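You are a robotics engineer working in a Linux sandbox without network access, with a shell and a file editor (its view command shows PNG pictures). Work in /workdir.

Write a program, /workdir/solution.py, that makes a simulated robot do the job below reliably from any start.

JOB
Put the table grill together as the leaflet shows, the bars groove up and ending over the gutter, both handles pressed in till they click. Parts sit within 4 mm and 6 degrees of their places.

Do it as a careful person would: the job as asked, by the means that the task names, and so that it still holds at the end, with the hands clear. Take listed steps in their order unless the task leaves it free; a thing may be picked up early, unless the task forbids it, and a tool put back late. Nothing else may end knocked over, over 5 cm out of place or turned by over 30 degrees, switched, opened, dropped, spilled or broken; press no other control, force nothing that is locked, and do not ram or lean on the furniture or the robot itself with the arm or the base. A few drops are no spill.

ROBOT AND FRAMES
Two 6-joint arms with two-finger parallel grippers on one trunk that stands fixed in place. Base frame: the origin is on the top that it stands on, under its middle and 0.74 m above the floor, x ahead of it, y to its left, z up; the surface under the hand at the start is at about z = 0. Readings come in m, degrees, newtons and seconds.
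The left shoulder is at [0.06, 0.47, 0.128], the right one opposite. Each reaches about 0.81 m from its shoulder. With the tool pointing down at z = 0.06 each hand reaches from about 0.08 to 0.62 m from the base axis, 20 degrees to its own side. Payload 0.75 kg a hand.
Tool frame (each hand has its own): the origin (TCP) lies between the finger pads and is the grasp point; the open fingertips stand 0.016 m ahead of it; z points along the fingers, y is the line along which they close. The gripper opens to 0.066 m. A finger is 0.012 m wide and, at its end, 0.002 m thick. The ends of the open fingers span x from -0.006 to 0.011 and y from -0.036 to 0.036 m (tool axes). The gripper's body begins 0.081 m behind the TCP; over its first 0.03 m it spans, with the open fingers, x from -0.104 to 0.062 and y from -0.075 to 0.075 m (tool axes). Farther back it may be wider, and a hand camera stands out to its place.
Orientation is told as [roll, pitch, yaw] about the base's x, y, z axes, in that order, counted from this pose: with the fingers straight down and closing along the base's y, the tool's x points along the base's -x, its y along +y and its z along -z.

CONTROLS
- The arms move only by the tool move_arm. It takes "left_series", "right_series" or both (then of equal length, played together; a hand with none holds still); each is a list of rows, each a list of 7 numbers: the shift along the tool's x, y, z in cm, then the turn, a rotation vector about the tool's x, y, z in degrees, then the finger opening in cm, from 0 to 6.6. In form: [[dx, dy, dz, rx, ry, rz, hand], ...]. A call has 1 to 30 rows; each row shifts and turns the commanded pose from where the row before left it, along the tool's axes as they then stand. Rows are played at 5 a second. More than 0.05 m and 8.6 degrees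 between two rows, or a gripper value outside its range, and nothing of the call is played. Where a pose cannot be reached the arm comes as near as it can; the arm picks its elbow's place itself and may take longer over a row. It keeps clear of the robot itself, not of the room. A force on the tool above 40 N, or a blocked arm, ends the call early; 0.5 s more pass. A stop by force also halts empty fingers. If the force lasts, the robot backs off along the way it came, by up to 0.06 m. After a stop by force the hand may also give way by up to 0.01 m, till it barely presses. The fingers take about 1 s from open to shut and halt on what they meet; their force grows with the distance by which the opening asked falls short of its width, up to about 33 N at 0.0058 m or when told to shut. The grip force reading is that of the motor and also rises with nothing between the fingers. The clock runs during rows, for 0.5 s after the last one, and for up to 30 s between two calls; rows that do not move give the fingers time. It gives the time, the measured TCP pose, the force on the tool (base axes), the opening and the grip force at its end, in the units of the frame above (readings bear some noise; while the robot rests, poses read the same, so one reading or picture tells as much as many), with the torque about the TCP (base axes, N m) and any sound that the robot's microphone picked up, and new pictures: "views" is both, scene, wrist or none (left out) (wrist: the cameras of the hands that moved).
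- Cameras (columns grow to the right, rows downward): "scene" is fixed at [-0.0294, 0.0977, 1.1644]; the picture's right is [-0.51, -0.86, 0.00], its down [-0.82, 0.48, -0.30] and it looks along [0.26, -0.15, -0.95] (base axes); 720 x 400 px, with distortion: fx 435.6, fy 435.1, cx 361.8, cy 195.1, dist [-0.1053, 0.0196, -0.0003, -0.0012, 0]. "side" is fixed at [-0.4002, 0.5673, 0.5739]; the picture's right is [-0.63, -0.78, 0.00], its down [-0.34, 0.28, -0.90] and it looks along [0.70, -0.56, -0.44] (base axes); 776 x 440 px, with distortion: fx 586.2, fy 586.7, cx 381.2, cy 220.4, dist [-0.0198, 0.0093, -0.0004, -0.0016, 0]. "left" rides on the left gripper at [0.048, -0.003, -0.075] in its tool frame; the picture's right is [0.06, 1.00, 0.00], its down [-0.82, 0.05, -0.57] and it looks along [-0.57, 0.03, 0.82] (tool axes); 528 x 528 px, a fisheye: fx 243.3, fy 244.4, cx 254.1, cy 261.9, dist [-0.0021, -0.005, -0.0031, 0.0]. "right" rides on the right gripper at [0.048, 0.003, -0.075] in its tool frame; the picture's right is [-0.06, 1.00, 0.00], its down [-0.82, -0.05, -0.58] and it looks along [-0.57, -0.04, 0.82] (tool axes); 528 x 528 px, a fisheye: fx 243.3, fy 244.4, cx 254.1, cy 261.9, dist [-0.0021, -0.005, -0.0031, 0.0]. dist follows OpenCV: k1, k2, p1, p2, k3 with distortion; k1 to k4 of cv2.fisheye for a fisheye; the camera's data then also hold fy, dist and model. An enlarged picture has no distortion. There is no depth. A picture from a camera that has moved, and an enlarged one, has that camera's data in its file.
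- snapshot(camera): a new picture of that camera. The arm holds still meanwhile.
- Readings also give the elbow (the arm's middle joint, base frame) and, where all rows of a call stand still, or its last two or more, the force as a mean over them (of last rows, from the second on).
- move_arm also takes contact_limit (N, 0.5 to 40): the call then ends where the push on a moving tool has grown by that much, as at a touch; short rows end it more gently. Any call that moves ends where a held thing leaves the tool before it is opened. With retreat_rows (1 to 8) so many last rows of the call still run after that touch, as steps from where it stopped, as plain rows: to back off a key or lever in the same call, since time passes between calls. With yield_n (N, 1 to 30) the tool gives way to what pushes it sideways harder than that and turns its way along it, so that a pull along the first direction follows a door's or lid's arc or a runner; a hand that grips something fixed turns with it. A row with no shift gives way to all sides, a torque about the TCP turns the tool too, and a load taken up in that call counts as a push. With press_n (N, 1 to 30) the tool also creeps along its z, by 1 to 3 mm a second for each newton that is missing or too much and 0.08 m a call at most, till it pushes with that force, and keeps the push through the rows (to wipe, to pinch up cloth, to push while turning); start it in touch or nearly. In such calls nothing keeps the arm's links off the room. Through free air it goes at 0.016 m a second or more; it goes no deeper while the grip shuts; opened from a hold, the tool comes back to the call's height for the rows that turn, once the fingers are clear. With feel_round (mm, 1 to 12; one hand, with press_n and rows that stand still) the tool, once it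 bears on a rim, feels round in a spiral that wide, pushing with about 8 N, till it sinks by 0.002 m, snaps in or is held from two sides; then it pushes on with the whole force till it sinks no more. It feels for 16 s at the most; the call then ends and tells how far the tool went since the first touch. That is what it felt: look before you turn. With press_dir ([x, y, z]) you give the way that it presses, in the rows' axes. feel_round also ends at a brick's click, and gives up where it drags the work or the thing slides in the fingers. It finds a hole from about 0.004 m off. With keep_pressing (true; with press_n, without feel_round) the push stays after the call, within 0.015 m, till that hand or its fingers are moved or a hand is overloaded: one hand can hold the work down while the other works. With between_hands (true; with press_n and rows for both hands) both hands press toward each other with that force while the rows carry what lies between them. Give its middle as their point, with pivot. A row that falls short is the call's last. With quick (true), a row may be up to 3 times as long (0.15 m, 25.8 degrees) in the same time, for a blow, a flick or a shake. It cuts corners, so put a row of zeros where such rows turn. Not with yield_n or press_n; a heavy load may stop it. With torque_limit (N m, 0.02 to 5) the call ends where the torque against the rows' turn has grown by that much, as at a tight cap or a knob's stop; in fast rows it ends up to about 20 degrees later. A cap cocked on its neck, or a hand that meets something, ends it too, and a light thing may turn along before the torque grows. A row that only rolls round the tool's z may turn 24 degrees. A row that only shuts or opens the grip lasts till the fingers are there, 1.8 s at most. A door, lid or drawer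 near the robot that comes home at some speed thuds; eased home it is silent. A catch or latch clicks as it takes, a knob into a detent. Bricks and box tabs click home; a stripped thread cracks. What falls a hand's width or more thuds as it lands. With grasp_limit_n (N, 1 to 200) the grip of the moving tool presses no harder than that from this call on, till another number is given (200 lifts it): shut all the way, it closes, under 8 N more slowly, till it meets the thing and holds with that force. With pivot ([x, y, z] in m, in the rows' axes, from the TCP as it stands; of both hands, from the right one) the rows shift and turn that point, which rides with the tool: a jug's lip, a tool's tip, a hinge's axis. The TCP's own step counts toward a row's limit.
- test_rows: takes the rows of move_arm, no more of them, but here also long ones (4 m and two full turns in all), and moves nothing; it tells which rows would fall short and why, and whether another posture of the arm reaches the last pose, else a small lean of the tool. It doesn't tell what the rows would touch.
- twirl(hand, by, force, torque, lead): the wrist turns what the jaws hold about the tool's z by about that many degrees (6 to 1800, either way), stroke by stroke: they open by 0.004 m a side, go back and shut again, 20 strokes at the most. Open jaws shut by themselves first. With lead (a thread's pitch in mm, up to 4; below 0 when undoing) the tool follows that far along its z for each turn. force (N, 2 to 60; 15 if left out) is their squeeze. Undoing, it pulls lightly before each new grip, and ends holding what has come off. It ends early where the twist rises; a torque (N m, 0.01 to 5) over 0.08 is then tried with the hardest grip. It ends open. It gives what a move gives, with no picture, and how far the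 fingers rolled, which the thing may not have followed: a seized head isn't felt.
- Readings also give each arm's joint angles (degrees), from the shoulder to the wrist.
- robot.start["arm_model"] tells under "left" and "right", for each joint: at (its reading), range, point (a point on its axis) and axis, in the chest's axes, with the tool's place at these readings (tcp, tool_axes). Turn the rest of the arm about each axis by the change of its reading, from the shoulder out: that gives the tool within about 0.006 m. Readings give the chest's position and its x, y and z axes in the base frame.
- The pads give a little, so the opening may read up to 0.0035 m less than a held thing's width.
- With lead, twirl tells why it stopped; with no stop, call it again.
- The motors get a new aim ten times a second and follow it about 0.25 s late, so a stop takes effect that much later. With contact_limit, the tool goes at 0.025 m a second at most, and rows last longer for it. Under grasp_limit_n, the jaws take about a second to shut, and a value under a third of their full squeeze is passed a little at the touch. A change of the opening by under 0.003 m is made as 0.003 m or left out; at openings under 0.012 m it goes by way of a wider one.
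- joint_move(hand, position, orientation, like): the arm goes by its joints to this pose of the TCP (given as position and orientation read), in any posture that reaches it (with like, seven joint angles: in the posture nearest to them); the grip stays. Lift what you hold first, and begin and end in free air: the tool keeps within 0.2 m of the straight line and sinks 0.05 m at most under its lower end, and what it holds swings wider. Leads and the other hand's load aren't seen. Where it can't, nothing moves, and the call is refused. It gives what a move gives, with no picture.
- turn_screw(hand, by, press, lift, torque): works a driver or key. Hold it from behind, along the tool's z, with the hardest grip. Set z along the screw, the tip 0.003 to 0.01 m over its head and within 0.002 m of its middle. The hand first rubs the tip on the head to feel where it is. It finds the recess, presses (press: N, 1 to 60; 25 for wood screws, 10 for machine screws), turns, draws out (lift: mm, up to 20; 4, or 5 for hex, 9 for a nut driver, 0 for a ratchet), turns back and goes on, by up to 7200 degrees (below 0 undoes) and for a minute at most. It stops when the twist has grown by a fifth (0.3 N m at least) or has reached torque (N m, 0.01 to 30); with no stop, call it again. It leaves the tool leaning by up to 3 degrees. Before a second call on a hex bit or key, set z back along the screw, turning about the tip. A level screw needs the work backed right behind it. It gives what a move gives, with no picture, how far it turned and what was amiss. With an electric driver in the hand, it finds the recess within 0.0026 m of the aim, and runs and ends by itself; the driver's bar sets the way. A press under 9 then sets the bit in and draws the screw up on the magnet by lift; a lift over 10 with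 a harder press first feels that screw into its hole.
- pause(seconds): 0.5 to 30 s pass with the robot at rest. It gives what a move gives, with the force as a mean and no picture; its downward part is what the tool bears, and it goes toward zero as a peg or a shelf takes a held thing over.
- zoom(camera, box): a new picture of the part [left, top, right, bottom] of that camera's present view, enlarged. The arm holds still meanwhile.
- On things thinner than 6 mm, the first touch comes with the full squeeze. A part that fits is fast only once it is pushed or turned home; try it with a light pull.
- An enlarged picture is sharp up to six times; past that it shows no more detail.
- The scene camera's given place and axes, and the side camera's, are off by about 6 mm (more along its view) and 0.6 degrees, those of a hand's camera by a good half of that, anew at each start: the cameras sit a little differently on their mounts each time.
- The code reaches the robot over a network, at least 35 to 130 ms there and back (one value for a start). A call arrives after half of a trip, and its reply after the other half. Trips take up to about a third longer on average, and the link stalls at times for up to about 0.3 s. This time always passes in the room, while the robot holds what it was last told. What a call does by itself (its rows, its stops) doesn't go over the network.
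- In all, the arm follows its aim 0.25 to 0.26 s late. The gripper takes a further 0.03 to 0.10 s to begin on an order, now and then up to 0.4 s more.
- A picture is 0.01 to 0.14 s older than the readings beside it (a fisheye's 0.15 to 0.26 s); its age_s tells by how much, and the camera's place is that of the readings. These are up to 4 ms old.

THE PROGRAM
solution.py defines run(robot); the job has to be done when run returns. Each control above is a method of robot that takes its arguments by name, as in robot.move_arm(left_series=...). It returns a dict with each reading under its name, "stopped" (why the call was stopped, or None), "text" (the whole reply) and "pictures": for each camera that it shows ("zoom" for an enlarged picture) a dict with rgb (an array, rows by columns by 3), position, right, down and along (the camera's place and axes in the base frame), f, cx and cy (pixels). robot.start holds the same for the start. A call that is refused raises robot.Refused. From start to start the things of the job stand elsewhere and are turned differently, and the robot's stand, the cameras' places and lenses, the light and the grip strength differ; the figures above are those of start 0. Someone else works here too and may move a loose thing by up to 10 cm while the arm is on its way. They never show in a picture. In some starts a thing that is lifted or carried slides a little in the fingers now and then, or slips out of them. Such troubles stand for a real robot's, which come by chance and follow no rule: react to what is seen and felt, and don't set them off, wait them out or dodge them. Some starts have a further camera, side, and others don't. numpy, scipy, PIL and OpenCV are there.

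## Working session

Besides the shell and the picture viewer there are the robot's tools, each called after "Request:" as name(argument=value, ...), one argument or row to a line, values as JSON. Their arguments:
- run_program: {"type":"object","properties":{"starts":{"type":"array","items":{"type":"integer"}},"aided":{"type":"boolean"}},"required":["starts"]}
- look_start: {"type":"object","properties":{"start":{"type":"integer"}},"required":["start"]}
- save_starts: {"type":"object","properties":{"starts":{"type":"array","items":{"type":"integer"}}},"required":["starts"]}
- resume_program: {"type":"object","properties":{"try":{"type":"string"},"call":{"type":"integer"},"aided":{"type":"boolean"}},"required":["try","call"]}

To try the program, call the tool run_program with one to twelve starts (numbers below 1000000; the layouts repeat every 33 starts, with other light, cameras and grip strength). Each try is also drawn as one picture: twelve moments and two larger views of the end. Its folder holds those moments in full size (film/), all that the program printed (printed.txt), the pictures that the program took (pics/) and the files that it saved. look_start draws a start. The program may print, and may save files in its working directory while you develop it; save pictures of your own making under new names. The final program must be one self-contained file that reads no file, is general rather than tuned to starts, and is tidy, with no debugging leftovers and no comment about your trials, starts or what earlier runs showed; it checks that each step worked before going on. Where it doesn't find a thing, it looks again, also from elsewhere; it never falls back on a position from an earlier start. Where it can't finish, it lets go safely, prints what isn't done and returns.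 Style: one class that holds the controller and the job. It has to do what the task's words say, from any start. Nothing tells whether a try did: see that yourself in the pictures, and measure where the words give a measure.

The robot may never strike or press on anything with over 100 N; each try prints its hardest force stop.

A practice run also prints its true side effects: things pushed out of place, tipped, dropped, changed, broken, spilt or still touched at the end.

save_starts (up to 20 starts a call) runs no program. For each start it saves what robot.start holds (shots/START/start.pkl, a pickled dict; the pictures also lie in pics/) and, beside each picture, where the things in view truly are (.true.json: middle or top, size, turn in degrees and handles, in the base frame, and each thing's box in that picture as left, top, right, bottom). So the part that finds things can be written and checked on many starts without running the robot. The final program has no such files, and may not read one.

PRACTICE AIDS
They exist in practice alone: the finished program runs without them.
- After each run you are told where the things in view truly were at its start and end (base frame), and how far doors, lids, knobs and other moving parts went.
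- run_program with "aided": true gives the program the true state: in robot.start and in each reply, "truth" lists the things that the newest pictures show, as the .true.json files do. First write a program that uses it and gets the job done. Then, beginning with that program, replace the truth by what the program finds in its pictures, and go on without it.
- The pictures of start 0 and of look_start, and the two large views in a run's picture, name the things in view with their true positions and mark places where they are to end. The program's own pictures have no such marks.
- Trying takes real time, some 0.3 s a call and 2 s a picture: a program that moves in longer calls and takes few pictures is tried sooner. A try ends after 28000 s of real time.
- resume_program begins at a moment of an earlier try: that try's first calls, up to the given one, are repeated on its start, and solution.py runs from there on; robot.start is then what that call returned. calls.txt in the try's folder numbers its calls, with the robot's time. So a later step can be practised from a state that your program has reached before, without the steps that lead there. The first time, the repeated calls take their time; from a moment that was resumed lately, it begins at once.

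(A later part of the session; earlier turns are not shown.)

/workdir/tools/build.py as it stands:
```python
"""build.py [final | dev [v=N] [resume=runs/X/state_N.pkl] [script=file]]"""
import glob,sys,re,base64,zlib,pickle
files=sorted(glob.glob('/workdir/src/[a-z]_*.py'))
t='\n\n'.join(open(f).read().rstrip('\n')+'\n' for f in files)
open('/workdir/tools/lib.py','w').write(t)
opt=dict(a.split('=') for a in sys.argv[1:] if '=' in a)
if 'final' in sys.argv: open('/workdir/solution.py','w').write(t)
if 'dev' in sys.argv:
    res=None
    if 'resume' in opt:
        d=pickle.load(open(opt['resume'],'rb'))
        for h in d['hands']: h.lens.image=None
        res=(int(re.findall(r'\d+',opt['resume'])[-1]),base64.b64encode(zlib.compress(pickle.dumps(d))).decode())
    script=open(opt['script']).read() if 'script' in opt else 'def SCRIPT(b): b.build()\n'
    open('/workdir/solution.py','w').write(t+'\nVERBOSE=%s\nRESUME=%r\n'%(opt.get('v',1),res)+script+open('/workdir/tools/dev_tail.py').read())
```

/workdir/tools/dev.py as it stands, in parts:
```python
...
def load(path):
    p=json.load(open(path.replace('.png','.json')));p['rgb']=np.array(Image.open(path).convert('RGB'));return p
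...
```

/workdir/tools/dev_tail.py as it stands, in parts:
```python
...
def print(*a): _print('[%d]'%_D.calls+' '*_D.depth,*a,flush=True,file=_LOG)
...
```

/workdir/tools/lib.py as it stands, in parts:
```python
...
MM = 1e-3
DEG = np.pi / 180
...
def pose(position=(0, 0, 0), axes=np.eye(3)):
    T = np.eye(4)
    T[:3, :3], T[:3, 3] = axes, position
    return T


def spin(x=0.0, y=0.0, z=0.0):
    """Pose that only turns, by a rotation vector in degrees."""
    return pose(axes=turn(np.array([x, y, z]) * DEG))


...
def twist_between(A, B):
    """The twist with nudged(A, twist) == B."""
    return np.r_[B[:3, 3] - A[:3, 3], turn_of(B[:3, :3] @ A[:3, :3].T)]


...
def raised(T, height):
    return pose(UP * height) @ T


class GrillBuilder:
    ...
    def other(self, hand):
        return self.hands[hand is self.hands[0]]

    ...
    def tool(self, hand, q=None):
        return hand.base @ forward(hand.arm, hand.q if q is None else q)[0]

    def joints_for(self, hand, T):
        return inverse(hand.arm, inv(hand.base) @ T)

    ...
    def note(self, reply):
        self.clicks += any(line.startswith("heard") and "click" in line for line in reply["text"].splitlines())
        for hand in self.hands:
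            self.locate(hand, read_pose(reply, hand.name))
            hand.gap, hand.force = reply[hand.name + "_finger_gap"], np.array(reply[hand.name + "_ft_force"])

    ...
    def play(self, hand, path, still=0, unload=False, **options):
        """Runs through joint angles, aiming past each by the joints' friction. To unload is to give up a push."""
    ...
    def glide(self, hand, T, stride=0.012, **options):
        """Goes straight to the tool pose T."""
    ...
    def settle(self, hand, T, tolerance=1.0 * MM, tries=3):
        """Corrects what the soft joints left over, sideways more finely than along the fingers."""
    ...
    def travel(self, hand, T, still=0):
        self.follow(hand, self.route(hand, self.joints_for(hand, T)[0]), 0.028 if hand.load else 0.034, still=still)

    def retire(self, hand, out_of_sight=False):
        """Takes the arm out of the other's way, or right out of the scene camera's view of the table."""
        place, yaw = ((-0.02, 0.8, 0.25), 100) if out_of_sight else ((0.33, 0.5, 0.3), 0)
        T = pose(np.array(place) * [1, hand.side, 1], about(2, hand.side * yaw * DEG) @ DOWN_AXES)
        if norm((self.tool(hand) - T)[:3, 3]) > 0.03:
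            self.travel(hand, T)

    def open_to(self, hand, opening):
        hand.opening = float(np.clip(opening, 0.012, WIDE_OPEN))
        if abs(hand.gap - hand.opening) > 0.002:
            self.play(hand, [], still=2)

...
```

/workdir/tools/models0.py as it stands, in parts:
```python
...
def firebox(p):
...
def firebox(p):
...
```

```bash
cd /workdir && cat src/c_arm.py src/d_find.py
```

```text
# ---------------------------------------------------------------- the arms

DOWN_AXES = np.diag([-1.0, 1.0, -1.0])
JOINTS = [0, 1, 3, 4, 5, 6]
ELBOW_SET_OFF = np.arctan2(0.05955, 0.3)


def about(axis, angles):
    """Rotation matrices about the x (0), y (1) or z (2) axis."""
    angles = np.asarray(angles)
    R = np.zeros(angles.shape + (3, 3))
    i, j = (axis + 1) % 3, (axis + 2) % 3
    R[..., axis, axis] = 1
    R[..., i, i] = R[..., j, j] = np.cos(angles)
    R[..., j, i] = np.sin(angles)
    R[..., i, j] = -R[..., j, i]
    return R


def read_pose(reply, hand):
    axes = Rotation.from_euler("xyz", reply[hand + "_orientation"], degrees=True).as_matrix() @ DOWN_AXES
    return pose(reply[hand + "_position"], axes)


def arm_geometry(start, hand):
    model = start["arm_model"][hand]
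    points = np.array(model["point"])
    signs = np.where(np.isin(JOINTS, (0, 4, 6)), np.sign(model["axis"][0][2]), 1)
    limits = np.sort(np.array(model["range"])[JOINTS] * signs[:, None] * DEG, axis=1) + [5 * DEG, -5 * DEG]
    return Record(shoulder=points[1] + start["chest position"], upper=norm(points[3] - points[1]),
                  fore=norm(points[5] - points[3]), tool=norm(model["tcp"] - points[5]), limits=limits)


def forward(arm, q):
    """Tool poses at joint angles q, with each joint's axis and a point on it."""
    waist = about(2, q[..., 0])
    fore = waist @ about(1, q[..., 1] + q[..., 2])
    roll = fore @ about(2, q[..., 3])
    tool = roll @ about(1, q[..., 4]) @ about(2, q[..., 5])
    elbow = arm.shoulder + arm.upper * (waist @ about(1, q[..., 1] + ELBOW_SET_OFF))[..., 2]
    wrist = elbow + arm.fore * fore[..., 2]
    T = np.zeros(q.shape[:-1] + (4, 4))
    T[..., :3, :3], T[..., :3, 3], T[..., 3, 3] = tool, wrist + arm.tool * tool[..., 2], 1
    shoulder = np.broadcast_to(arm.shoulder, elbow.shape)
    axes = np.stack([waist[..., 2], waist[..., 1], waist[..., 1], fore[..., 2], roll[..., 1], tool[..., 2]], -2)
    return T, axes, np.stack([shoulder, shoulder, elbow, wrist, wrist, wrist], -2)


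def jacobian_of(arm, q):
    T, axes, points = forward(arm, q)
    return np.vstack([np.cross(axes, T[:3, 3] - points).T, axes.T])


def inverse(arm, T):
    """Joint angles, elbow up and wrist bent forward, for tool poses; and the angle left to the nearest limit."""
    wrist = T[..., :3, 3] - arm.tool * T[..., :3, 2] - arm.shoulder
    reach = norm(wrist, axis=-1)
    bend = (reach ** 2 - arm.upper ** 2 - arm.fore ** 2) / (2 * arm.upper * arm.fore)
    elbow = np.arccos(np.clip(bend, -1, 1))
    lean = np.arctan2(norm(wrist[..., :2], axis=-1), wrist[..., 2])
    lean = lean - np.arctan2(arm.fore * np.sin(elbow), arm.upper + arm.fore * np.cos(elbow))
    waist = np.arctan2(wrist[..., 1], wrist[..., 0])
    R = np.swapaxes(about(2, waist) @ about(1, lean + elbow), -1, -2) @ T[..., :3, :3]
    q = np.stack([waist, lean - ELBOW_SET_OFF, elbow + ELBOW_SET_OFF, np.arctan2(R[..., 1, 2], R[..., 0, 2]),
                  np.arccos(np.clip(R[..., 2, 2], -1, 1)), np.arctan2(R[..., 2, 1], -R[..., 2, 0])], -1)
    slack = np.minimum(q - arm.limits[:, 0], arm.limits[:, 1] - q).min(-1)
    off_axis = (norm(wrist[..., :2], axis=-1) - 0.1) * 4
    return q, np.min([slack, off_axis, elbow - 16 * DEG, 125 * DEG - elbow, q[..., 4] - 10 * DEG], axis=0)


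def finger_shape():
    """The finger on the tool's +y side, with its tip's inner face at y = 0."""
    def section(half_width, y, z):
        return box((-half_width, half_width), y, (z,))
    solids = [np.vstack([section(6, (0, 1.5), 16), section(22, (0, 25), -39)]), box((-20, 20), (0, 40), (-78, -39))]
    solids += [prism(circle((s * 15.5, -48), 11.5, 8), 1, (0, 25)) for s in SIDES]
    return make_shape(solids)


def finger_spheres():
    spheres = [(x, 15.5, z, 11.5) for x in (-15.5, 0, 15.5) for z in (-48, -64)]
    for u in np.linspace(0, 1, 12):
        for x in np.linspace(-1, 1, 3 if u < 0.4 else 5) * (6 + 16 * u):
            spheres += [(x, 1.5 + 23.5 * u, 16 - 55 * u, u), (x, 3 * u, 16 - 55 * u, 0)]
    return np.array(spheres) * MM


FINGER, FINGER_SPHERES = finger_shape(), finger_spheres()
PALM = make_shape([box((-32, 32), (-77, 77), (-105, -73)), box((32, 66), (-30, 30), (-105, -68)),
                   box((-115, -32), (-30, 30), (-145, -90)), box((-35, 35), (-35, 35), (-235, -105))], step=100)
PALM_SPHERES = np.array([(x, y, -90, 19) for x in (-13, 13) for y in range(-60, 61, 20)]
                        + [(47, -14, -87, 21), (47, 14, -87, 21), (-50, 0, -115, 29), (-88, 0, -118, 33)]
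                        + [(0, 0, z, 39) for z in (-130, -165, -200)]) * MM
LINK = make_shape([box((-40, 40), (-40, 40), (-40, 345))], step=400)
POST = make_shape([prism(circle((0, 0), 55, 8), 2, (0, 600))], step=600)
FOOT = make_shape([prism(circle((0, 0), 100, 8), 2, (0, 80)), prism(circle((0, 0), 65, 8), 2, (80, 170))], step=600)


def carried(T, spheres):
    """Spheres (x, y, z, radius) at each of the poses T."""
    centres = spheres[:, :3] @ np.swapaxes(T[..., :3, :3], -1, -2) + T[..., None, :3, 3]
    return np.concatenate([centres, np.broadcast_to(spheres[:, 3:], centres.shape[:-1] + (1,))], -1)


def gripper_spheres(T, gap):
    """The spheres of grippers at the poses T, each with its own gap."""
    spheres = carried(T, np.vstack([FINGER_SPHERES, FINGER_SPHERES * [1, -1, 1, 1], PALM_SPHERES]))
    side = np.repeat([0.5, -0.5, 0], [len(FINGER_SPHERES), len(FINGER_SPHERES), len(PALM_SPHERES)])
    spheres[..., :3] += (np.asarray(gap)[..., None] * side)[..., None] * T[..., None, :3, 1]
    return spheres


def shape_spheres(shape, T):
    """Points on the edges of a shape at the poses T, as spheres without size."""
    return carried(T, np.insert(shape.mid[::len(shape.mid) // 80 + 1], 3, 0, axis=1))


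def height_of(spheres):
    return (spheres[..., 2] - spheres[..., 3]).min(-1)


def gripper_solids(T, gap):
    return [(FINGER, T @ spin(z=z) @ pose([0, gap / 2, 0])) for z in (0, 180)] + [(PALM, T)]


def link_solids(arm, q):
    _, axes, points = forward(arm, q)
    links = []
    for start, end in ((points[1], points[2]), (points[2], points[3])):
        along = (end - start) / norm(end - start)
        links.append((LINK, pose(start, np.column_stack([np.cross(axes[1], along), axes[1], along]))))
    return links


def forearm_spheres(arm, q):
    points = forward(arm, q)[2]
    centres = points[..., 2:3, :] + np.linspace(0, 0.85, 7)[:, None] * (points[..., 3:4, :] - points[..., 2:3, :])
    return np.concatenate([centres, np.full(centres.shape[:-1] + (1,), 0.035)], -1)


def clearance(spheres, solids, horizon=0.04):
    """The least distance of each set of spheres from the (shape, pose) pairs, told up to a horizon."""
    centres, radii = spheres[..., :3], spheres[..., 3]
    room = np.full(radii.shape, horizon)
    low, high = (f(centres.reshape(-1, 3), axis=0) + s * (horizon + 0.04) for f, s in ((np.min, -1), (np.max, 1)))
    for shape, T in solids:
        corners = apply(T, shape.corners)
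        if (corners.max(0) < low).any() or (corners.min(0) > high).any():
            continue
        local = (centres - T[:3, 3]) @ T[:3, :3]
        near = np.maximum(shape.low - local, local - shape.high).max(-1) - radii < horizon
        if near.any():
            room[near] = np.minimum(room[near], -depth_inside(shape, local[near]) - radii[near])
    return room.min(-1)
# ---------------------------------------------------------------- finding things

STOCK = {"leaflet": 1, "firebox": 1, "pan": 1, "bar": 6, "handle": 2, "gutter": 1, "brick": 2, "cup": 1, "rail": 2,
         "block": 1, "rail rack": 1, "bar rack": 1}
# The ways a thing can lie: its turn about x and y from upright, the yaw after which its look repeats, and how much
# better it has to fit in that way than in the usual one.
RESTS = {"firebox": [(0, 0, 360, 0)], "pan": [(0, 0, 180, 0)], "block": [(0, 0, 180, 0)],
         "bar rack": [(0, 0, 180, 0)], "rail rack": [(0, 0, 180, 0)],
         "bar": [(0, 0, 180, 0), (41, 0, 360, 0.07), (90, 0, 360, 0.12), (180, 0, 180, 0.12)],
         "handle": [(85, 0, 360, 0), (62, 0, 360, 0.01), (0, 0, 180, 0.08), (110, 0, 360, 0.03), (75, 15, 360, 0.03),
                    (75, -15, 360, 0.03)],
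         "gutter": [(0, 0, 180, 0), (90, 0, 360, 0.13)], "brick": [(0, 0, 180, 0), (90, 0, 180, 0.05)],
         "cup": [(0, 0, 1, 0), (90, 0, 360, 0.05)], "rail": [(0, 0, 180, 0), (90, 0, 360, 0)]}
# Colour beside the table's (logarithms of brightness, red over green, blue over green), and its spread.
WOOD = ((-0.18, 0, -0.01), (0.25, 0.04, 0.06))
STEEL = ((-0.13, -0.17, 0.21), (0.35, 0.05, 0.06))
COLOURS = {"firebox": ((-0.53, -0.18, 0.26), (0.3, 0.05, 0.06)), "leaflet": ((0.42, -0.17, 0.24), (0.25, 0.05, 0.08)),
           "pan": ((-0.35, -0.07, 0.15), (0.25, 0.03, 0.04)), "bar": ((-0.68, -0.38, 0.6), (0.35, 0.11, 0.15)),
           "handle": ((-0.48, 0.33, -0.07), (0.3, 0.1, 0.12)), "brick": ((0.22, -0.01, -0.04), (0.12, 0.03, 0.04)),
           "rail": ((-0.33, -0.1, 0.13), (0.35, 0.07, 0.09)), "gutter": STEEL, "cup": STEEL,
           "block": WOOD, "bar rack": WOOD, "rail rack": WOOD}
FIXTURES = ("leaflet", "block", "bar rack", "rail rack")
CELL = 2.5 * MM
DIRECTIONS = 12


def tones(log):
    return np.stack([log.mean(-1), log[..., 0] - log[..., 1], log[..., 2] - log[..., 1]], -1)


def likeness(kind, colour):
    mean, deviation = COLOURS[kind]
    return 1 / (1 + (((colour - np.float32(mean)) / np.float32(deviation)) ** 2).sum(-1) / 4) ** 2


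def rest_pose(kind, about_x, about_y):
    T = spin(y=about_y) @ spin(x=about_x)
    return shifted(T, -UP * apply(T, SHAPES[kind].corners)[:, 2].min())


def top_points(shape, T, count=24):
    """Points of the shape's surface, evenly spread as seen from above, in its own frame."""
    corners = apply(T, shape.corners)
    low, high = corners.min(0), corners.max(0)
    feet = np.random.default_rng(0).uniform(low, high, (25 * count, 3))
    columns = feet[:, None] * [1, 1, 0] + np.arange(high[2], low[2] - MM, -0.7 * MM)[:, None] * UP
    columns = apply(inv(T), columns)
    points = []
    for column in columns:
        inside = depth_inside(shape, column) > 0
        if inside.any() and len(points) < count:
            points.append(column[inside.argmax()])
    return np.array(points)


def balanced(directions):
    """Weights that lend the few edges of a rare direction more say."""
    alike = (np.abs(directions @ directions.T) > 0.95).sum(1)
    return alike ** -0.5 / (alike ** -0.5).sum()


def top_view(views, low, high, height):
    """Pictures taken from one place, laid on a level plane with two pixels to a cell; and where they show it."""
    x, y = (np.arange(a, b, CELL / 2) for a, b in zip(low, high))
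    grid = np.stack([*np.meshgrid(x, y, indexing="ij"), np.full((len(x), len(y)), height)], -1)
    image, best = np.zeros(grid.shape, np.float32), np.zeros(grid.shape[:2])
    for view in views:
        pixels = project(view, apply(inv(view.T), grid))
        shown = in_view(view, pixels, 1)
        layer = np.log(sample(view.image, pixels))
        if (shown & (best > 0)).any():
            layer += np.median((image - layer)[shown & (best > 0)], axis=0)
        quality = shown * view.f[0] * np.clip(np.minimum(pixels, view.size - pixels).min(-1) / 10, 0, 1)
        image[quality > best] = layer[quality > best]
        best = np.maximum(best, quality)
    return image, best > 0


def edge_maps(image, shown):
    """For each direction of an edge's normal: how clearly such an edge runs through or near each cell."""
    image = cv2.GaussianBlur(image, (0, 0), 0.7)
    slopes = np.gradient(image, axis=(0, 1))
    shown = cv2.erode(shown.astype(np.uint8), np.ones((7, 7)))
    i, j = np.mgrid[-5:6, -5:6]
    maps = []
    for angle in np.arange(DIRECTIONS) * np.pi / DIRECTIONS:
        c, s = np.cos(angle), np.sin(angle)
        kernel = np.exp(-(c * i + s * j) ** 2 / 0.5 - (c * j - s * i) ** 2 / 10)
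        across, along = (norm(cv2.filter2D(slopes[0] * float(a) + slopes[1] * float(b), -1, kernel / kernel.sum()), axis=2)
                         for a, b in ((c, s), (-s, c)))
        strength = np.maximum(across - 1.5 * along, 0) ** 2
        strength = cv2.dilate(strength / (strength + 0.025 ** 2), np.ones((3, 3))) * shown
        maps.append((strength - 0.5 * cv2.blur(strength, (25, 25)))[::2, ::2])
    return maps


def guesses(kind, maps, colour, free, low, height, eye):
    """Likely poses of a thing, the best first, from sliding its outline over the top view's maps."""
    shape, pad = SHAPES[kind], 130
    hue = likeness(kind, colour)[::2, ::2] * free
    stack = np.pad(np.clip(np.array([*maps, hue]) * free * 150 + 75, 0, 255).astype(np.uint8),
                   ((0, 0), (pad, 2 * pad), (pad, 2 * pad)), constant_values=75)
    size = int(np.clip(0.17 * (eye[2] - height) / CELL, 24, 90))
    windows = np.lib.stride_tricks.sliding_window_view(stack, (size, size), (1, 2))
    promising = cv2.dilate(cv2.blur(hue, (4, 4)), np.ones((31, 31))) > 0.4
    found = []
    for number, (about_x, about_y, period, _) in enumerate(RESTS[kind]):
        rest = rest_pose(kind, about_x, about_y)
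        mid, half = apply(rest, shape.mid), shape.half @ rest[:3, :3].T
        usable = np.flatnonzero(~hidden_by(shape, apply(inv(rest), 50 * UP), shape.mid)
                                & (np.abs(half[:, 2]) < 0.8 * norm(half, axis=1)))
        weight = balanced(half[usable] / norm(half[usable], axis=1)[:, None])
        chosen = usable[np.searchsorted(np.cumsum(weight), (np.arange(110) + 0.5) / 110)]
        faces = apply(rest, top_points(shape, rest, 16))
        yaws = np.arange(0, period, np.clip(0.25 / norm(mid[:, :2], axis=1).max(), 2, 12)) * DEG
        turns = np.swapaxes(about(2, yaws), 1, 2)
        points = np.vstack([mid[chosen], faces]) @ turns
        halves, one, other = (v[chosen] @ rest[:3, :3].T @ turns for v in (shape.half, shape.one, shape.other))
        for i, j in itertools.product(*(range(0, n, size) for n in hue.shape)):
            if not promising[i:i + size, j:j + size].any():
                continue
            sight = eye - [*(low + CELL * (np.array([i, j]) + size / 2)), height]
            flat = lambda p: sight[:2] + (p - sight)[..., :2] * sight[2] / (sight - p)[..., 2:]
            cells = np.clip(np.rint(flat(points) / CELL).astype(int), -pad, pad) + [i + pad, j + pad]
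            run = flat(points[:, :110] + halves) - flat(points[:, :110])
            bins = np.rint(np.arctan2(run[..., 0], -run[..., 1]) * DIRECTIONS / np.pi).astype(int) % DIRECTIONS
            facing = one @ sight > 0, other @ sight > 0
            seen = np.where(shape.smooth[chosen], np.abs(one @ sight) < 0.25 * norm(sight), facing[0] | facing[1])
            scores = np.zeros((len(yaws), size, size), np.float32)
            for k, (cell, use) in enumerate(zip(cells, seen)):
                edges = windows[bins[k, use], cell[:110][use, 0], cell[:110][use, 1]].sum(0, dtype=np.uint16)
                hues = windows[-1, cell[110:, 0], cell[110:, 1]].sum(0, dtype=np.uint16)
                scores[k] = edges * np.float32(1 / max(use.sum(), 1)) + hues * np.float32(0.5 / len(faces))
            top = scores.max(0)
            for a, b in np.argwhere((top == cv2.dilate(top, np.ones((5, 5)))) & (top > 165)):
                T = pose([*(low + CELL * np.array([i + a, j + b])), height], about(2, yaws[scores[:, a, b].argmax()]))
                found.append(Record(kind=kind, T=T @ rest, rest=number, score=(top[a, b] - 112.5) / 150))
    return sorted(found, key=lambda guess: -guess.score)


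def firmness(fit):
    """The share of the pieces that lie on edges, taken in the direction of shift where it is least."""
    if not fit.count:
        return 0.0
    push = fit.found.jacobian[:, :2]
    push = push / (norm(fit.found.jacobian[:, :3], axis=1)[:, None] + 1e-9)
    every, held = ((push.T * weight) @ push for weight in (fit.found.weight, fit.found.weight * fit.agreement))
    return np.linalg.eigvals(np.linalg.solve(every + 0.5 * np.eye(2), held)).real.min()


def resting_spread(kind, T):
    """How far a guessed pose may be off."""
    if kind == "handle":
        return spread((3, 3, 3), (12, 6, 6), T[:3, :3])
    return spread((2.5, 2.5, 1), (8, 1, 1.5) if kind == "bar" else (1.5, 1, 1.5), T[:3, :3])


def find_leaflet(colour, shown, low):
    """The leaflet's board, from where a broad and deep field of white begins."""
    white = (shown & (likeness("leaflet", colour) > 0.3)).astype(np.float32)
    band = cv2.blur(white, (round(0.42 / (CELL / 2)), 3), borderType=cv2.BORDER_CONSTANT)
    broad = (band.max(1) > 0.5).astype(np.float32)
    rows = np.flatnonzero((broad > 0) & (np.convolve(broad, np.ones(60))[59:] > 40))
    if not len(rows):
        return []
    foot = low + CELL / 2 * np.array([rows[0], band[rows[0]:rows[0] + 10].mean(0).argmax()])
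    return [Record(kind="leaflet", T=pose([*foot, 0]), score=1.0)]


def racks_under(kind, things):
    """Poses of a rack that would hold the most of the bars or rails found."""
    if kind == "bar rack":
        held = [level(t.T) @ spin(z=90) for t in things if t.kind == "bar"]
        seats = np.array([[x * MM, 0, 0] for x in NOTCHES])
    else:
        held = [level(t.T) for t in things if t.kind == "rail"]
        seats = np.array([[0, s * 25 * MM, 0] for s in SIDES])
    poses = [T @ pose(-seat) for T in held for seat in seats]
    filled = [sum(norm(apply(P, seats) - T[:3, 3], axis=1).min() < 0.008 for T in held) for P in poses]
    return [Record(kind=kind, rest=0, score=0, T=P) for P, n in zip(poses, filled) if n == max(filled)]


def survey(views, wanted, known, low, high, height=0.0):
    """Seeks the wanted numbers of things on a level, between two corners, in pictures taken from one place."""
    low, eye = np.asarray(low), views[0].T[:3, 3]
    image, shown = top_view(views, low, high, height)
    if shown.sum() < 1000:
        return []
    colour = tones(image)
    warmth = colour[..., 1] - colour[..., 2]
    colour -= np.median(colour[shown & (np.abs(warmth - np.percentile(warmth[shown], 70)) < 0.1)], axis=0)
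    maps, things = edge_maps(image, shown), list(known)

    def pixels_of(T, points):
        points = apply(T, points)
        flat = eye[:2] + (points - eye)[:, :2] * (eye[2] - height) / np.maximum(eye[2] - points[:, 2:], 0.01)
        return (flat - low)[:, ::-1] / (CELL / 2)

    def unclaimed(kind):
        """Where the things known so far leave room to see one of this kind."""
        free = shown.astype(np.uint8)
        for thing in things:
            if thing.kind == kind or (height == 0 and thing.kind not in FIXTURES[kind != "handle":]):
                for solid in SHAPES[thing.kind].solids:
                    cv2.fillConvexPoly(free, cv2.convexHull(np.rint(pixels_of(thing.T, solid)).astype(np.int32)), 0)
        return free

    def judge(guess):
        shape = SHAPES[guess.kind]
        blockers = [(SHAPES[t.kind], t.T) for t in things if t.kind not in FIXTURES]
        outline = apply(guess.T, shape.mid[::3])
        sights = [Record(view=v, camera=v.T, doubt=None, blockers=blockers) for v in views[1:] or views
                  if in_view(v, project(v, apply(inv(v.T), outline))).any()]
        fit = fit_pose(sights, shape, guess.T, resting_spread(guess.kind, guess.T), tries=12)
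        hue = likeness(guess.kind, sample(colour, pixels_of(fit.T, spots[guess.rest])[None])[0]).mean()
        score = 0.45 * fit.support + 0.3 * firmness(fit) + 0.25 * hue - RESTS[guess.kind][guess.rest][3]
        return Record(kind=guess.kind, T=fit.T, rest=guess.rest, score=score)

    def is_free(guess):
        return sample(free, pixels_of(guess.T, spots[guess.rest])[None]).mean() > (0.2 if guess.kind in FIXTURES else 0.6)

    for kind, count in wanted.items():
        if kind == "leaflet":
            things += find_leaflet(colour, shown, low)
            continue
        free, fits = unclaimed(kind), []
        spots = [top_points(SHAPES[kind], rest_pose(kind, *rest[:2])) for rest in RESTS[kind]]
        waiting = racks_under(kind, things) if kind.endswith("rack") else []
        if kind != "bar rack":
            waiting += guesses(kind, maps, colour, free[::2, ::2], low, height, eye)
        for _ in range(25 + 5 * count):
            waiting = [g for g in waiting[:400] if is_free(g)]
            if not count or not waiting:
                break
            first, rivals = waiting[0], {}
            near = [g for g in waiting if norm((g.T - first.T)[:2, 3]) < (0.03 if kind == "handle" else 0.012)]
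            for guess in near:
                rivals.setdefault(guess.rest, guess)
            waiting = [g for g in waiting if g is not first and not any(
                g.rest == r.rest and norm((g.T - r.T)[:2, 3]) < 0.008 for r in rivals.values())]
            fits.append(max(map(judge, rivals.values()), key=lambda f: f.score))
            if fits[-1].score > 0.64 and is_free(fits[-1]) and kind != "bar rack":
                things.append(fits.pop())
                free, count = unclaimed(kind), count - 1
        for fit in sorted(fits, key=lambda f: -f.score):
            if count and fit.score > (0.25 if kind == "bar rack" else 0.42) and is_free(fit):
                things.append(fit)
                free, count = unclaimed(kind), count - 1
    return things[len(known):]
```

```bash
cd /workdir && ls runs/024_start0 | grep -v '^o0' | head -30; awk -F'[][]' '$2>=699 && $2<=790' runs/024_start0/dev.txt | cut -c1-210
```

```text
calls.txt
dev.txt
dump.pkl
film
film.png
pics
printed.txt
solution.py
state_0416.pkl
state_0450.pkl
state_0522.pkl
state_0598.pkl
state_0633.pkl
state_0699.pkl
state_0778.pkl
[699]    fit verify/bar n=2 sup 0.83/0.81/0.84 firm 0.81 cnt 223 d [ 0.3 -2.2 -0.4] [0.1 0.2 0. ] truth-fit [-1.5 -1.7  0.4]  others 
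[699]  verify bar 6 bar off seat [-0.  -2.2 -0.4] [0.1 0.2 0. ]
[699] build_in bar 6 saved t=1285 real 806
[699] pick handle 1
[705]    fit refit/handle n=2 sup 0.57/0.57/0.56 firm 0.55 cnt 123 d [ 3.  -2.1 -1.9] [-2.1  0.1  0.7] truth-fit [-1.5 -1.2 -3.7]  others [0.53, 0.45, 0.41, 0.32, 0.56, 0.38, 0.4, 0.6, 0.51, 0.48, 0.41, 0.35, 0
[705]  plan_pick handle handle 1 right cost 11.8 at [-2.7 10.7 -2.9] z [ 0.3 -0.9  0.2]
[709]    fit reach_for/handle n=1 sup 0.63/0.62 firm 0.54 cnt 66 d [-0.7 -0.   0.7] [ 0.6  0.1 -1. ] truth-fit [-1.2 -0.9 -4.6]  others 
[710]  TROUBLE the hand is held back ['settle']
[710] recover 
[711] pick handle 1
[718]    fit refit/handle n=2 sup 0.62/0.62/0.60 firm 0.54 cnt 159 d [ 0.7 -1.7 -1.2] [-13.5   1.2   0.2] truth-fit [-2.2 -0.5  3.5]  others [0.63, 0.32, 0.38, 0.39, 0.37, 0.41, 0.7, 0.47, 0.58, 0.62, 0.26, 0.3
[718]  plan_pick handle handle 1 left cost 11.1 at [-14.7  11.1   0. ] z [ 0.3 -0.9 -0. ]
[722]    fit reach_for/handle n=1 sup 0.60/0.60 firm 0.50 cnt 65 d [ 0.2  0.4 -0.5] [-0.4 -0.1 -0.6] truth-fit [-2.7 -0.7  4.2]  others 
[729]  close_on left handle gap 17.4
[730] hand_over left 
[736]    fit weigh_up/handle n=2 sup 0.78/0.75/0.78 firm 0.72 cnt 118 d [-1.6 -0.6  3.6] [ 9.3 -0.1  0.1] truth-fit [-1.6 -1.6 -0.4]  others [0.78, 0.78]
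[741]    fit reach_for/handle n=1 sup 0.73/0.71 firm 0.64 cnt 61 d [-0.7 -0.6 -1.4] [ 0.2 -0.2 -0.4] truth-fit [-1.7 -2.  -0.4]  others 
[745]  close_on right handle gap 17.4
[748] install right handle 1
[751]  TROUBLE no place to see the handle from ['weigh_up', 'go_and_look']
[751] recover 
[752] install right handle 1
[757]    fit weigh_up/handle n=2 sup 0.78/0.74/0.80 firm 0.73 cnt 159 d [ 1.6 -0.9  0.4] [0.2 0.3 0.2] truth-fit [-0.9 -1.8  0.3]  others [0.78, 0.78]
[763]     want [-0.  -0.  14.5] at [-0.6 -0.2 14. ] [-0.   0.3 -0. ] F [-1.   1.1 -0.1]
[764]     want [-0. -0.  7.] at [-0.3  0.1  7.3] [-0.1  0.2  0.1] F [-2.  -0.8  0.5]
[765]     want [-0.  -0.   0.3] at [-0.6 -0.1  1.5] [0.1 0.1 0.1] F [ 0.7 -0.   6.6]
[766]     want [ 0.  0. -2.] at [-0.9  0.4  1. ] [ 0.3  0.2 -0. ] F [-1.1 -1.7  7.4]
[766]  sink right 1.0
[767]  press_home right
[768]     spp want [0. 0. 0.] at [-1.   0.7  0.5] [ 0.4  0.4 -0. ] F [-0.1 -2.7 11.9]
[769]     spp want [0. 0. 0.] at [-0.9  0.9  0.5] [ 0.7  0.6 -0.1] F [-0.5 -3.2 15.3]
[770]     spp want [0. 0. 0.] at [-0.9  0.8  0.5] [ 1.1  0.6 -0.4] F [-0.7 -5.1 20.9]
[771]     spp want [0. 0. 0.] at [-0.8  1.1  0.3] [ 1.6  0.8 -0.4] F [-0.4 -5.7 26. ]
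[772]     spp want [0. 0. 0.] at [-2.1  2.4 -1.8] [ 2.3  0.9 -0.5] F [-1.9 -6.2 30.6]
[773]     spp want [0. 0. 0.] at [-2.   1.9 -2.1] [ 0.8  0.5 -0.1] F [-2.2  0.9  2. ]
[778]    fit verify/handle n=2 sup 0.74/0.68/0.77 firm 0.70 cnt 119 d [ 0.5 -0.   1.2] [-0.1  0.5 -0.7] truth-fit [-0.9 -1.7  0.1]  others 
[778]  verify handle 1 handle off seat [ 0.5 -0.1  1.2] [ 0.   0.6 -0.7]
[778] build_in handle 1 saved t=1423 real 1017
[778] pick handle 2
[786]    fit refit/handle n=2 sup 0.74/0.74/0.72 firm 0.64 cnt 123 d [-0.6  1.   1.4] [-10.9   7.3   0.9] truth-fit [-0.8 -3.  -0.1]  others [0.79, 0.74]
[786]  plan_pick handle handle 2 right cost 9.6 at [-14.7  11.1  -0. ] z [ 0.3 -0.9  0. ]
[790]    fit reach_for/handle n=1 sup 0.55/0.54 firm 0.47 cnt 67 d [-0.1  0.  -0.2] [ 0.1 -0.5 -0.3] truth-fit [-0.8 -2.9 -0.1]  others 
```

```bash
cd /workdir && python3 - <<'E'
import json,glob
for f in glob.glob('shots/0/pics/*scene*.true.json')[:1]+glob.glob('start0/pics/*.true.json')[:1]:
    d=json.load(open(f)); print(f)
    L=d if isinstance(d,list) else d.get('things',d)
    for t in L:
        if 'handle' in t['name'] or 'firebox' in t['name']: print(t)
E
sed -n 765,780p runs/024_start0/calls.txt | cut -c1-250
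```

```text
shots/0/pics/000_scene.true.json
{'name': 'grill firebox', 'centre': [0.232, -0.052, 0.051], 'size': [0.286, 0.207, 0.101], 'yaw': 10.0, 'tilt': 0, 'foot_top_z': [0.0, 0.101], 'box': [300, 161, 410, 277]}
{'name': 'wooden grill handle', 'centre': [0.522, 0.06, 0.007], 'size': [0.019, 0.08, 0.072], 'yaw': 81.0, 'tilt': 85, 'foot_top_z': [-0.005, 0.02], 'box': [262, 136, 293, 165]}
{'name': 'wooden grill handle', 'centre': [0.584, -0.125, 0.011], 'size': [0.019, 0.08, 0.072], 'yaw': -119.0, 'tilt': 94, 'foot_top_z': [-0.001, 0.023], 'box': [310, 93, 334, 120]}
765 1406.2 s move_arm
766 1407.8 s move_arm
767 1408.5 s move_arm
768 1410.3 s move_arm
769 1412.1 s move_arm
770 1413.8 s move_arm
771 1415.6 s move_arm
772 1417.4 s move_arm
773 1418.8 s move_arm
774 1420.1 s move_arm
775 1422.9 s move_arm
776 1422.9 s snapshot
777 1423.0 s zoom
778 1423.1 s snapshot
779 1427.4 s move_arm
780 1428.9 s move_arm
```

```bash
cd /workdir
cat > /tmp/s_press.py <<'E'
def SCRIPT(b):
    th=b.placed['handle 1']
    def tr():
        r=b.robot.snapshot(camera='scene');print([(t['name'][:12],t['centre'],t['tilt']) for t in r['truth'] if 'handle' in t['name'] or 'firebox' in t['name']])
    tr()
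    opts=[]
    for h in b.hands:
        for z in (90,-90):
            T=th.T@pose([0,0,9.2*MM+16*MM])@spin(x=180)@spin(z=z)
            opts.append((b.joints_for(h,T)[1],h,T))
    s,h,T=max(opts,key=lambda o:o[0]);print(h.name,s/DEG)
    b.retire(b.other(h));b.open_to(h,0.03)
    b.travel(h,raised(T,0.04));b.settle(h,raised(T,0.01))
    A=b.firebox.T[:3,:3].T
    def show(tag,r):
        t=twist_between(T,b.tool(h));print(tag,A@t[:3]*1000,A@t[3:]/DEG,A@h.force,r['stopped'])
    b.glide(h,raised(T,-0.001),0.003);show('touch',{'stopped':0})
    for f in (8,14,20,25,30,30):
        r=b.play(h,[],still=8,press_n=f);show('press %d'%f,r)
        if b.clicks: break
    tr()
    if not b.clicks:
        for k in range(6):
            r=b.robot.move_arm(**{h.name+'_series':[[0,0,0.15,0,0,0,3.0],[0,0,0,0,0,0,3.0],[0,0,0,0,0,0,3.0]]});b.note(r);show('push',r)
            if b.clicks or r['stopped']: break
    tr()
    h.lag=np.zeros(6)
    b.glide(h,raised(T,0.05));tr()
E
python3 tools/build.py dev v=2 resume=runs/024_start0/state_0778.pkl script=/tmp/s_press.py
```

```text
(no output)
```

Request:
resume_program(
  try="024_start0",
  call=778,
  aided=true,
)

```text
start 0: the program ran to its end; ended at 1353 s after 4 calls; force stops 1, the hardest at 46 N; side effects: none; picture: runs/025_start0/film.png
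truly, at the start (base frame, m): grill firebox middle [0.232, -0.052, 0.051], turned 10.0 degrees; fire brick middle [0.289, -0.236, 0.01], turned -3.0 degrees; fire brick middle [0.167, -0.317, 0.01], turned 0.0 degrees; ember pan middle [0.338, -0.515, 0.01], turned -50.0 degrees; grease cup middle [0.438, -0.044, 0.017], turned 95.0 degrees; grease gutter middle [0.557, -0.311, 0.009], turned -108.0 degrees; notched rail middle [0.46, 0.25, 0.02], turned -90.0 degrees; notched rail middle [0.546, 0.283, 0.015], turned -74.0 degrees; grooved grill bar middle [0.438, 0.437, 0.009], turned -89.0 degrees; grooved grill bar middle [0.315, 0.307, 0.019], turned -90.0 degrees; grooved grill bar middle [0.315, 0.269, 0.019], turned -90.0 degrees; grooved grill bar middle [0.315, 0.231, 0.019], turned -90.0 degrees; grooved grill bar middle [0.315, 0.193, 0.019], turned -90.0 degrees; grooved grill bar middle [0.315, 0.155, 0.019], turned -90.0 degrees; wooden grill handle middle [0.522, 0.06, 0.007], turned 81.0 degrees; wooden grill handle middle [0.584, -0.125, 0.011], turned -119.0 degrees
truly, at the end (base frame, m): grill firebox middle [0.286, -0.337, 0.051], turned 6.0 degrees; fire brick middle [0.289, -0.349, 0.042], turned 6.0 degrees; fire brick middle [0.279, -0.278, 0.042], turned -174.0 degrees; ember pan middle [0.282, -0.315, 0.062], turned 6.0 degrees; grease gutter middle [0.297, -0.412, 0.075], turned -174.0 degrees; notched rail middle [0.29, -0.369, 0.093], turned 6.0 degrees; notched rail middle [0.278, -0.26, 0.098], turned -174.0 degrees; grooved grill bar middle [0.436, 0.445, 0.007], turned -90.0 degrees; grooved grill bar middle [0.315, 0.307, 0.019], turned -90.0 degrees; grooved grill bar middle [0.315, 0.269, 0.019], turned -90.0 degrees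; grooved grill bar middle [0.315, 0.231, 0.019], turned -90.0 degrees; grooved grill bar middle [0.315, 0.193, 0.019], turned -90.0 degrees; grooved grill bar middle [0.315, 0.155, 0.019], turned -90.0 degrees; wooden grill handle middle [0.522, 0.06, 0.007], turned 81.0 degrees; wooden grill handle middle [0.584, -0.125, 0.011], turned -119.0 degrees
CRASH , line 1712, in g
    try: r=f(self,*a,**kw)
           ~^^^^^^^^^^^^^^
  File "solution.py", line 1063, in settle
    raise Trouble("the hand is held back")
<run_path>.Trouble: the hand is held back
```

```bash
cd /workdir && wc -l runs/02[2-5]_start0/calls.txt; for r in 022 024 025; do sed -n '1p;53p;148p;254p;350p;351p;352p;416p;778p;779p' runs/${r}_start0/calls.txt | tr '\n' '|'; echo; done; cat runs/025_start0/dev.txt | cut -c1-200 | head -20
```

```text
  416 runs/022_start0/calls.txt
  492 runs/023_start0/calls.txt
  912 runs/024_start0/calls.txt
  782 runs/025_start0/calls.txt
 2602 total
1 4.4 s move_arm|53 117.0 s move_arm|148 286.4 s snapshot|254 502.1 s snapshot|350 675.4 s snapshot|351 680.6 s move_arm|352 684.5 s move_arm|416 795.9 s zoom|
1 4.4 s move_arm|53 117.0 s move_arm|148 286.4 s snapshot|254 502.1 s snapshot|350 675.4 s snapshot|351 680.4 s move_arm|352 684.3 s move_arm|416 796.1 s zoom|778 1423.1 s snapshot|779 1427.4 s move_arm|
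1 4.4 s move_arm|53 117.0 s move_arm|148 286.4 s snapshot|254 502.1 s snapshot|350 675.4 s snapshot|351 680.4 s move_arm|352 684.3 s move_arm|416 796.6 s zoom|778 1347.5 s snapshot|779 1347.6 s snapshot|
[779] [('grill firebo', [0.286, -0.337, 0.051], 0), ('wooden grill', [0.522, 0.06, 0.007], 85), ('wooden grill', [0.584, -0.125, 0.011], 94)]
[779] right 40.48470086713219
[780]   TEXT ['hardest press of base, trunk or arm so far: 49 N']
[781]   TEXT ['hardest press of base, trunk or arm so far: 49 N']
[782]   TEXT ['hardest press of base, trunk or arm so far: 49 N']
[782] TROUBLE the hand is held back ['settle']
[782] Traceback (most recent call last):
  File "solution.py", line 1762, in run
    try: SCRIPT(b)
         ~~~~~~^^^
  File "solution.py", line 1630, in SCRIPT
    b.travel(h,raised(T,0.04));b.settle(h,raised(T,0.01))
                               ~~~~~~~~^^^^^^^^^^^^^^^^^^
  File "solution.py", line 1712, in g
    try: r=f(self,*a,**kw)
           ~^^^^^^^^^^^^^^
  File "solution.py", line 1063, in settle
    raise Trouble("the hand is held back")
<run_path>.Trouble: the hand is held back
```

View /workdir/runs/025_start0/film.png

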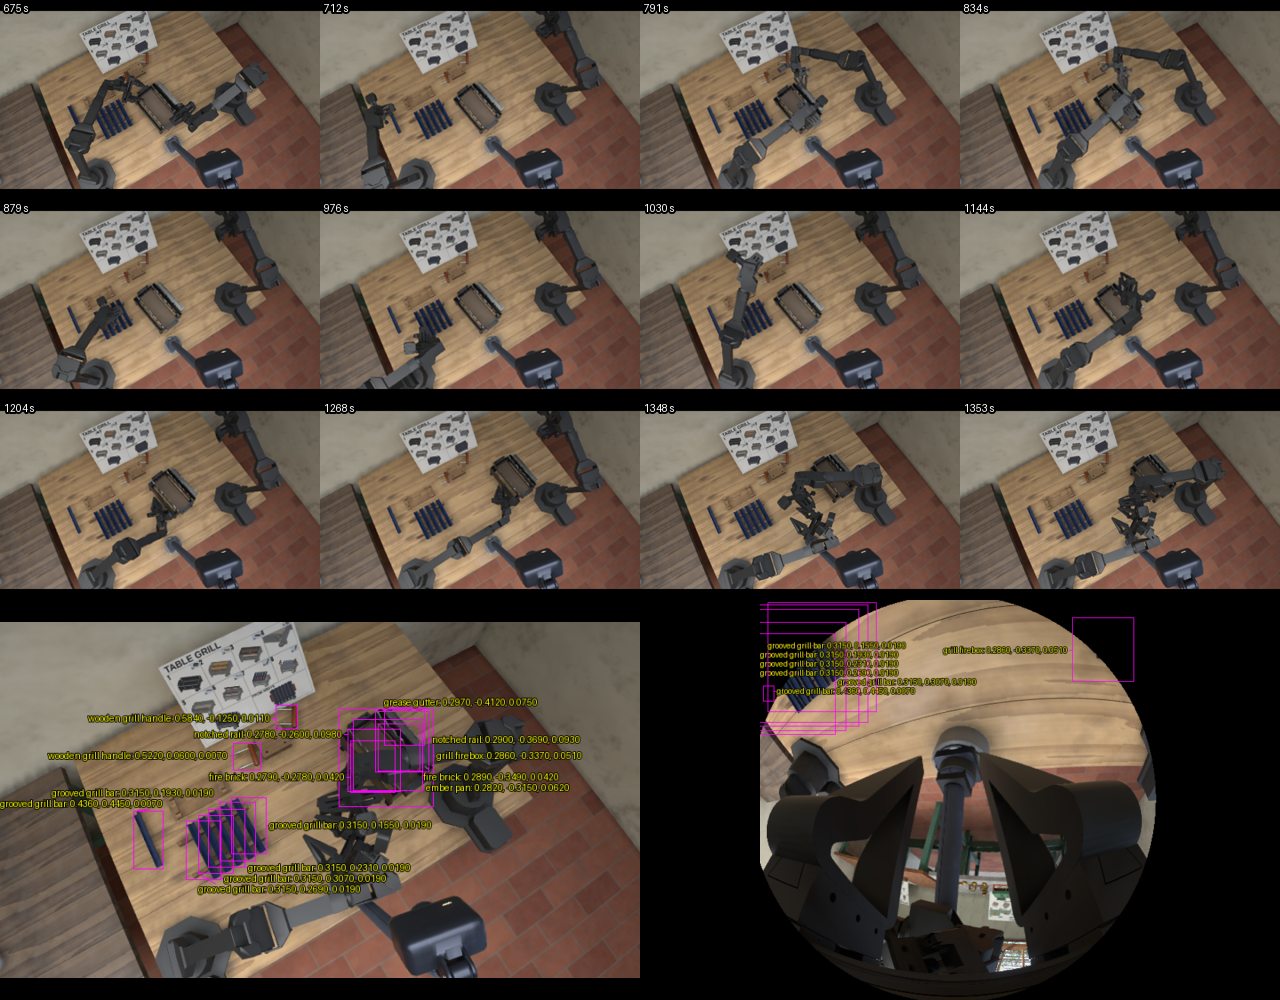

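```bash
cd /workdir; awk -F'[][]' '$2>=790' runs/024_start0/dev.txt | cut -c1-170; ls runs/024_start0/o08*
```

```text
[790]    fit reach_for/handle n=1 sup 0.55/0.54 firm 0.47 cnt 67 d [-0.1  0.  -0.2] [ 0.1 -0.5 -0.3] truth-fit [-0.8 -2.9 -0.1]  others 
[793]  close_on right handle gap 17.4
[794] hand_over right 
[800]    fit weigh_up/handle n=2 sup 0.71/0.70/0.70 firm 0.67 cnt 143 d [-0.8  1.  -0.2] [-0.4  0.3 -0.3] truth-fit [-1.6 -1.4  0.5]  others [0.71, 0.71]
[804]    fit reach_for/handle n=1 sup 0.73/0.72 firm 0.52 cnt 48 d [-0.1 -0.3 -0. ] [-0.  -0.  -0.2] truth-fit [-0.8 -1.3  0. ]  others 
[806]  TROUBLE the hand is held back ['settle']
[806] recover 
[807] hand_over right 
[814]    fit weigh_up/handle n=2 sup 0.75/0.75/0.74 firm 0.73 cnt 127 d [0.1 0.1 0.2] [0.3 0.1 0.1] truth-fit [-1.7 -1.9  0.4]  others [0.75, 0.75]
[818]    fit reach_for/handle n=1 sup 0.76/0.75 firm 0.59 cnt 47 d [ 0.3 -0.2  0.2] [-0.2 -0.  -0.5] truth-fit [-1.5 -1.5 -0.3]  others 
[823]  close_on left handle gap 17.4
[826] install left handle 2
[832]    fit weigh_up/handle n=2 sup 0.72/0.66/0.75 firm 0.68 cnt 137 d [-1.5 -0.5  1.6] [-0.1  0.6 -0.2] truth-fit [-1.2 -1.5  0.4]  others [0.72, 0.72]
[838]     want [-0.  -0.  14.3] at [-1.  -1.7 20.8] [-1.  -0.2 -0.1] F [ 1.1 -0.9  9. ]
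[838]  sink left 20.8
[843]     want [-0.1 -0.1 18.2] at [ 1.  -0.9 20.3] [-0.6  0.3  0.3] F [ 0.2 -1.1  7.4]
[843]  sink left 20.3
[848]     want [ 0.   0.3 16.4] at [-0.5 -1.6 20.2] [-0.5 -0.1 -0.3] F [ 0.  -0.5  8.5]
[848]  sink left 20.2
[852]     want [-0.7  0.3 16.4] at [-0.6  0.1 20.5] [-0.6 -0.2 -0.2] F [ 2.8 -4.   1.5]
[853]     want [-0.7  0.3 13.5] at [ 0.5  0.4 20.3] [-0.6 -0.5  0.1] F [-0.6  1.   3.8]
[854]     want [-0.7  0.3 13.3] at [ 0.3 -1.2 19.9] [-1.  -0.2  0.3] F [-1.   2.7  9.7]
[854]  sink left 19.9
[859]     want [ 0.2 -0.1 13.1] at [ 0.5 -2.1 19.7] [-1.1 -0.3 -0.3] F [ 0.3 -1.4  7.8]
[859]  sink left 19.7
[864]     want [-0.6 -0.9 13.1] at [-1.4 -1.7 19.6] [-0.8 -0.2 -0.2] F [ 1.6 -2.9  3.9]
[865]     want [-0.6 -0.9 12.6] at [-1.1 -2.1 19.5] [-1.1 -0.4 -0. ] F [-1.5 -0.7  7.5]
[865]  sink left 19.5
[870]     want [-0.   0.6 15.2] at [ 2.9  0.3 17.9] [-0.3 -0.5  0.3] F [ 3.7 -3.4  1.8]
[871]     want [-0.   0.6 10.9] at [ 2.   0.4 11.6] [-0.4 -0.3 -0.1] F [2.8 0.2 1.5]
[872]     want [-0.   0.6  4.6] at [2.3 0.6 5.9] [-0.3 -0.2  0.3] F [1.9 0.1 1.5]
[873]     want [-0.   0.6 -1.1] at [ 2.  -0.1  1.1] [-0.3 -0.  -0. ] F [3.4 0.7 2.2]
[874]     want [-0.   0.6 -2. ] at [ 1.9  0.2 -0.5] [-0.6 -0.2  0.1] F [ 3.  -0.4  8.9]
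[874]  sink left -0.5
[875]  press_home left
[876]     spp want [0. 0. 0.] at [ 1.5 -1.3 -0.5] [-1.2 -0.2  0. ] F [ 1.7  1.1 11.5]
[877]     spp want [0. 0. 0.] at [ 1.5 -2.1 -0.7] [-2.  -0.5  0.1] F [ 0.1  4.  14.2]
[878]     spp want [0. 0. 0.] at [ 0.2 -4.1 -1.9] [-2.9 -0.8  0. ] F [-0.3  6.  19.7]
[879]     spp want [0. 0. 0.] at [ -6.8  -4.4 -29.7] [-1.4  0.  -0.7] F [ 2.6  1.5 13.7]
[880]     spp want [0. 0. 0.] at [ -6.8  -5.2 -29.7] [-3.  -0.1 -0.7] F [-0.8 13.4 30.4]
[881]     spp want [0. 0. 0.] at [ -7.   -4.1 -30.1] [-1.3  0.  -0.9] F [ 0.2 -1.9  3.3]
[886]    fit verify/handle n=2 sup 0.34/0.32/0.39 firm 0.24 cnt 103 d [-1.  -1.6 -0.6] [-3.4  0.4  0.4] truth-fit [ 33.1   5.6 -96.2]  others 
[886]  TROUBLE the handle does not sit right ['verify']
[886] recover 
[887] pick handle 2
[898]    fit refit/handle n=1 sup 0.55/0.54 firm 0.38 cnt 41 d [-1.7  0.1  3.5] [ 3.  -5.1  5.5] truth-fit [ 32.3   4.1 -99.7]  others [0.55, 0.46, 0.32]
[898]  TROUBLE the handle has gone ['inspect']
[898] recover 
[898] take_stock 
[912] END sim 1625 real 1374
runs/024_start0/o0800_weigh_up_handle.jpg
runs/024_start0/o0804_reach_for_handle.jpg
runs/024_start0/o0814_weigh_up_handle.jpg
runs/024_start0/o0818_reach_for_handle.jpg
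runs/024_start0/o0832_weigh_up_handle.jpg
runs/024_start0/o0886_verify_handle.jpg
runs/024_start0/o0898_refit_handle.jpg
```

```bash
cd /workdir && python3 - <<'E'
import cv2,numpy as np
a=cv2.imread('runs/024_start0/o0832_weigh_up_handle.jpg');b=cv2.imread('runs/024_start0/o0886_verify_handle.jpg');c=cv2.imread('runs/024_start0/o0778_verify_handle.jpg')
im=np.vstack([a,b]);cv2.imwrite('/tmp/h2_a.png',im)
E
ls runs/024_start0/film | tail -4
```

```text
08_1332s.png
09_1403s.png
10_1556s.png
11_1626s.png
```

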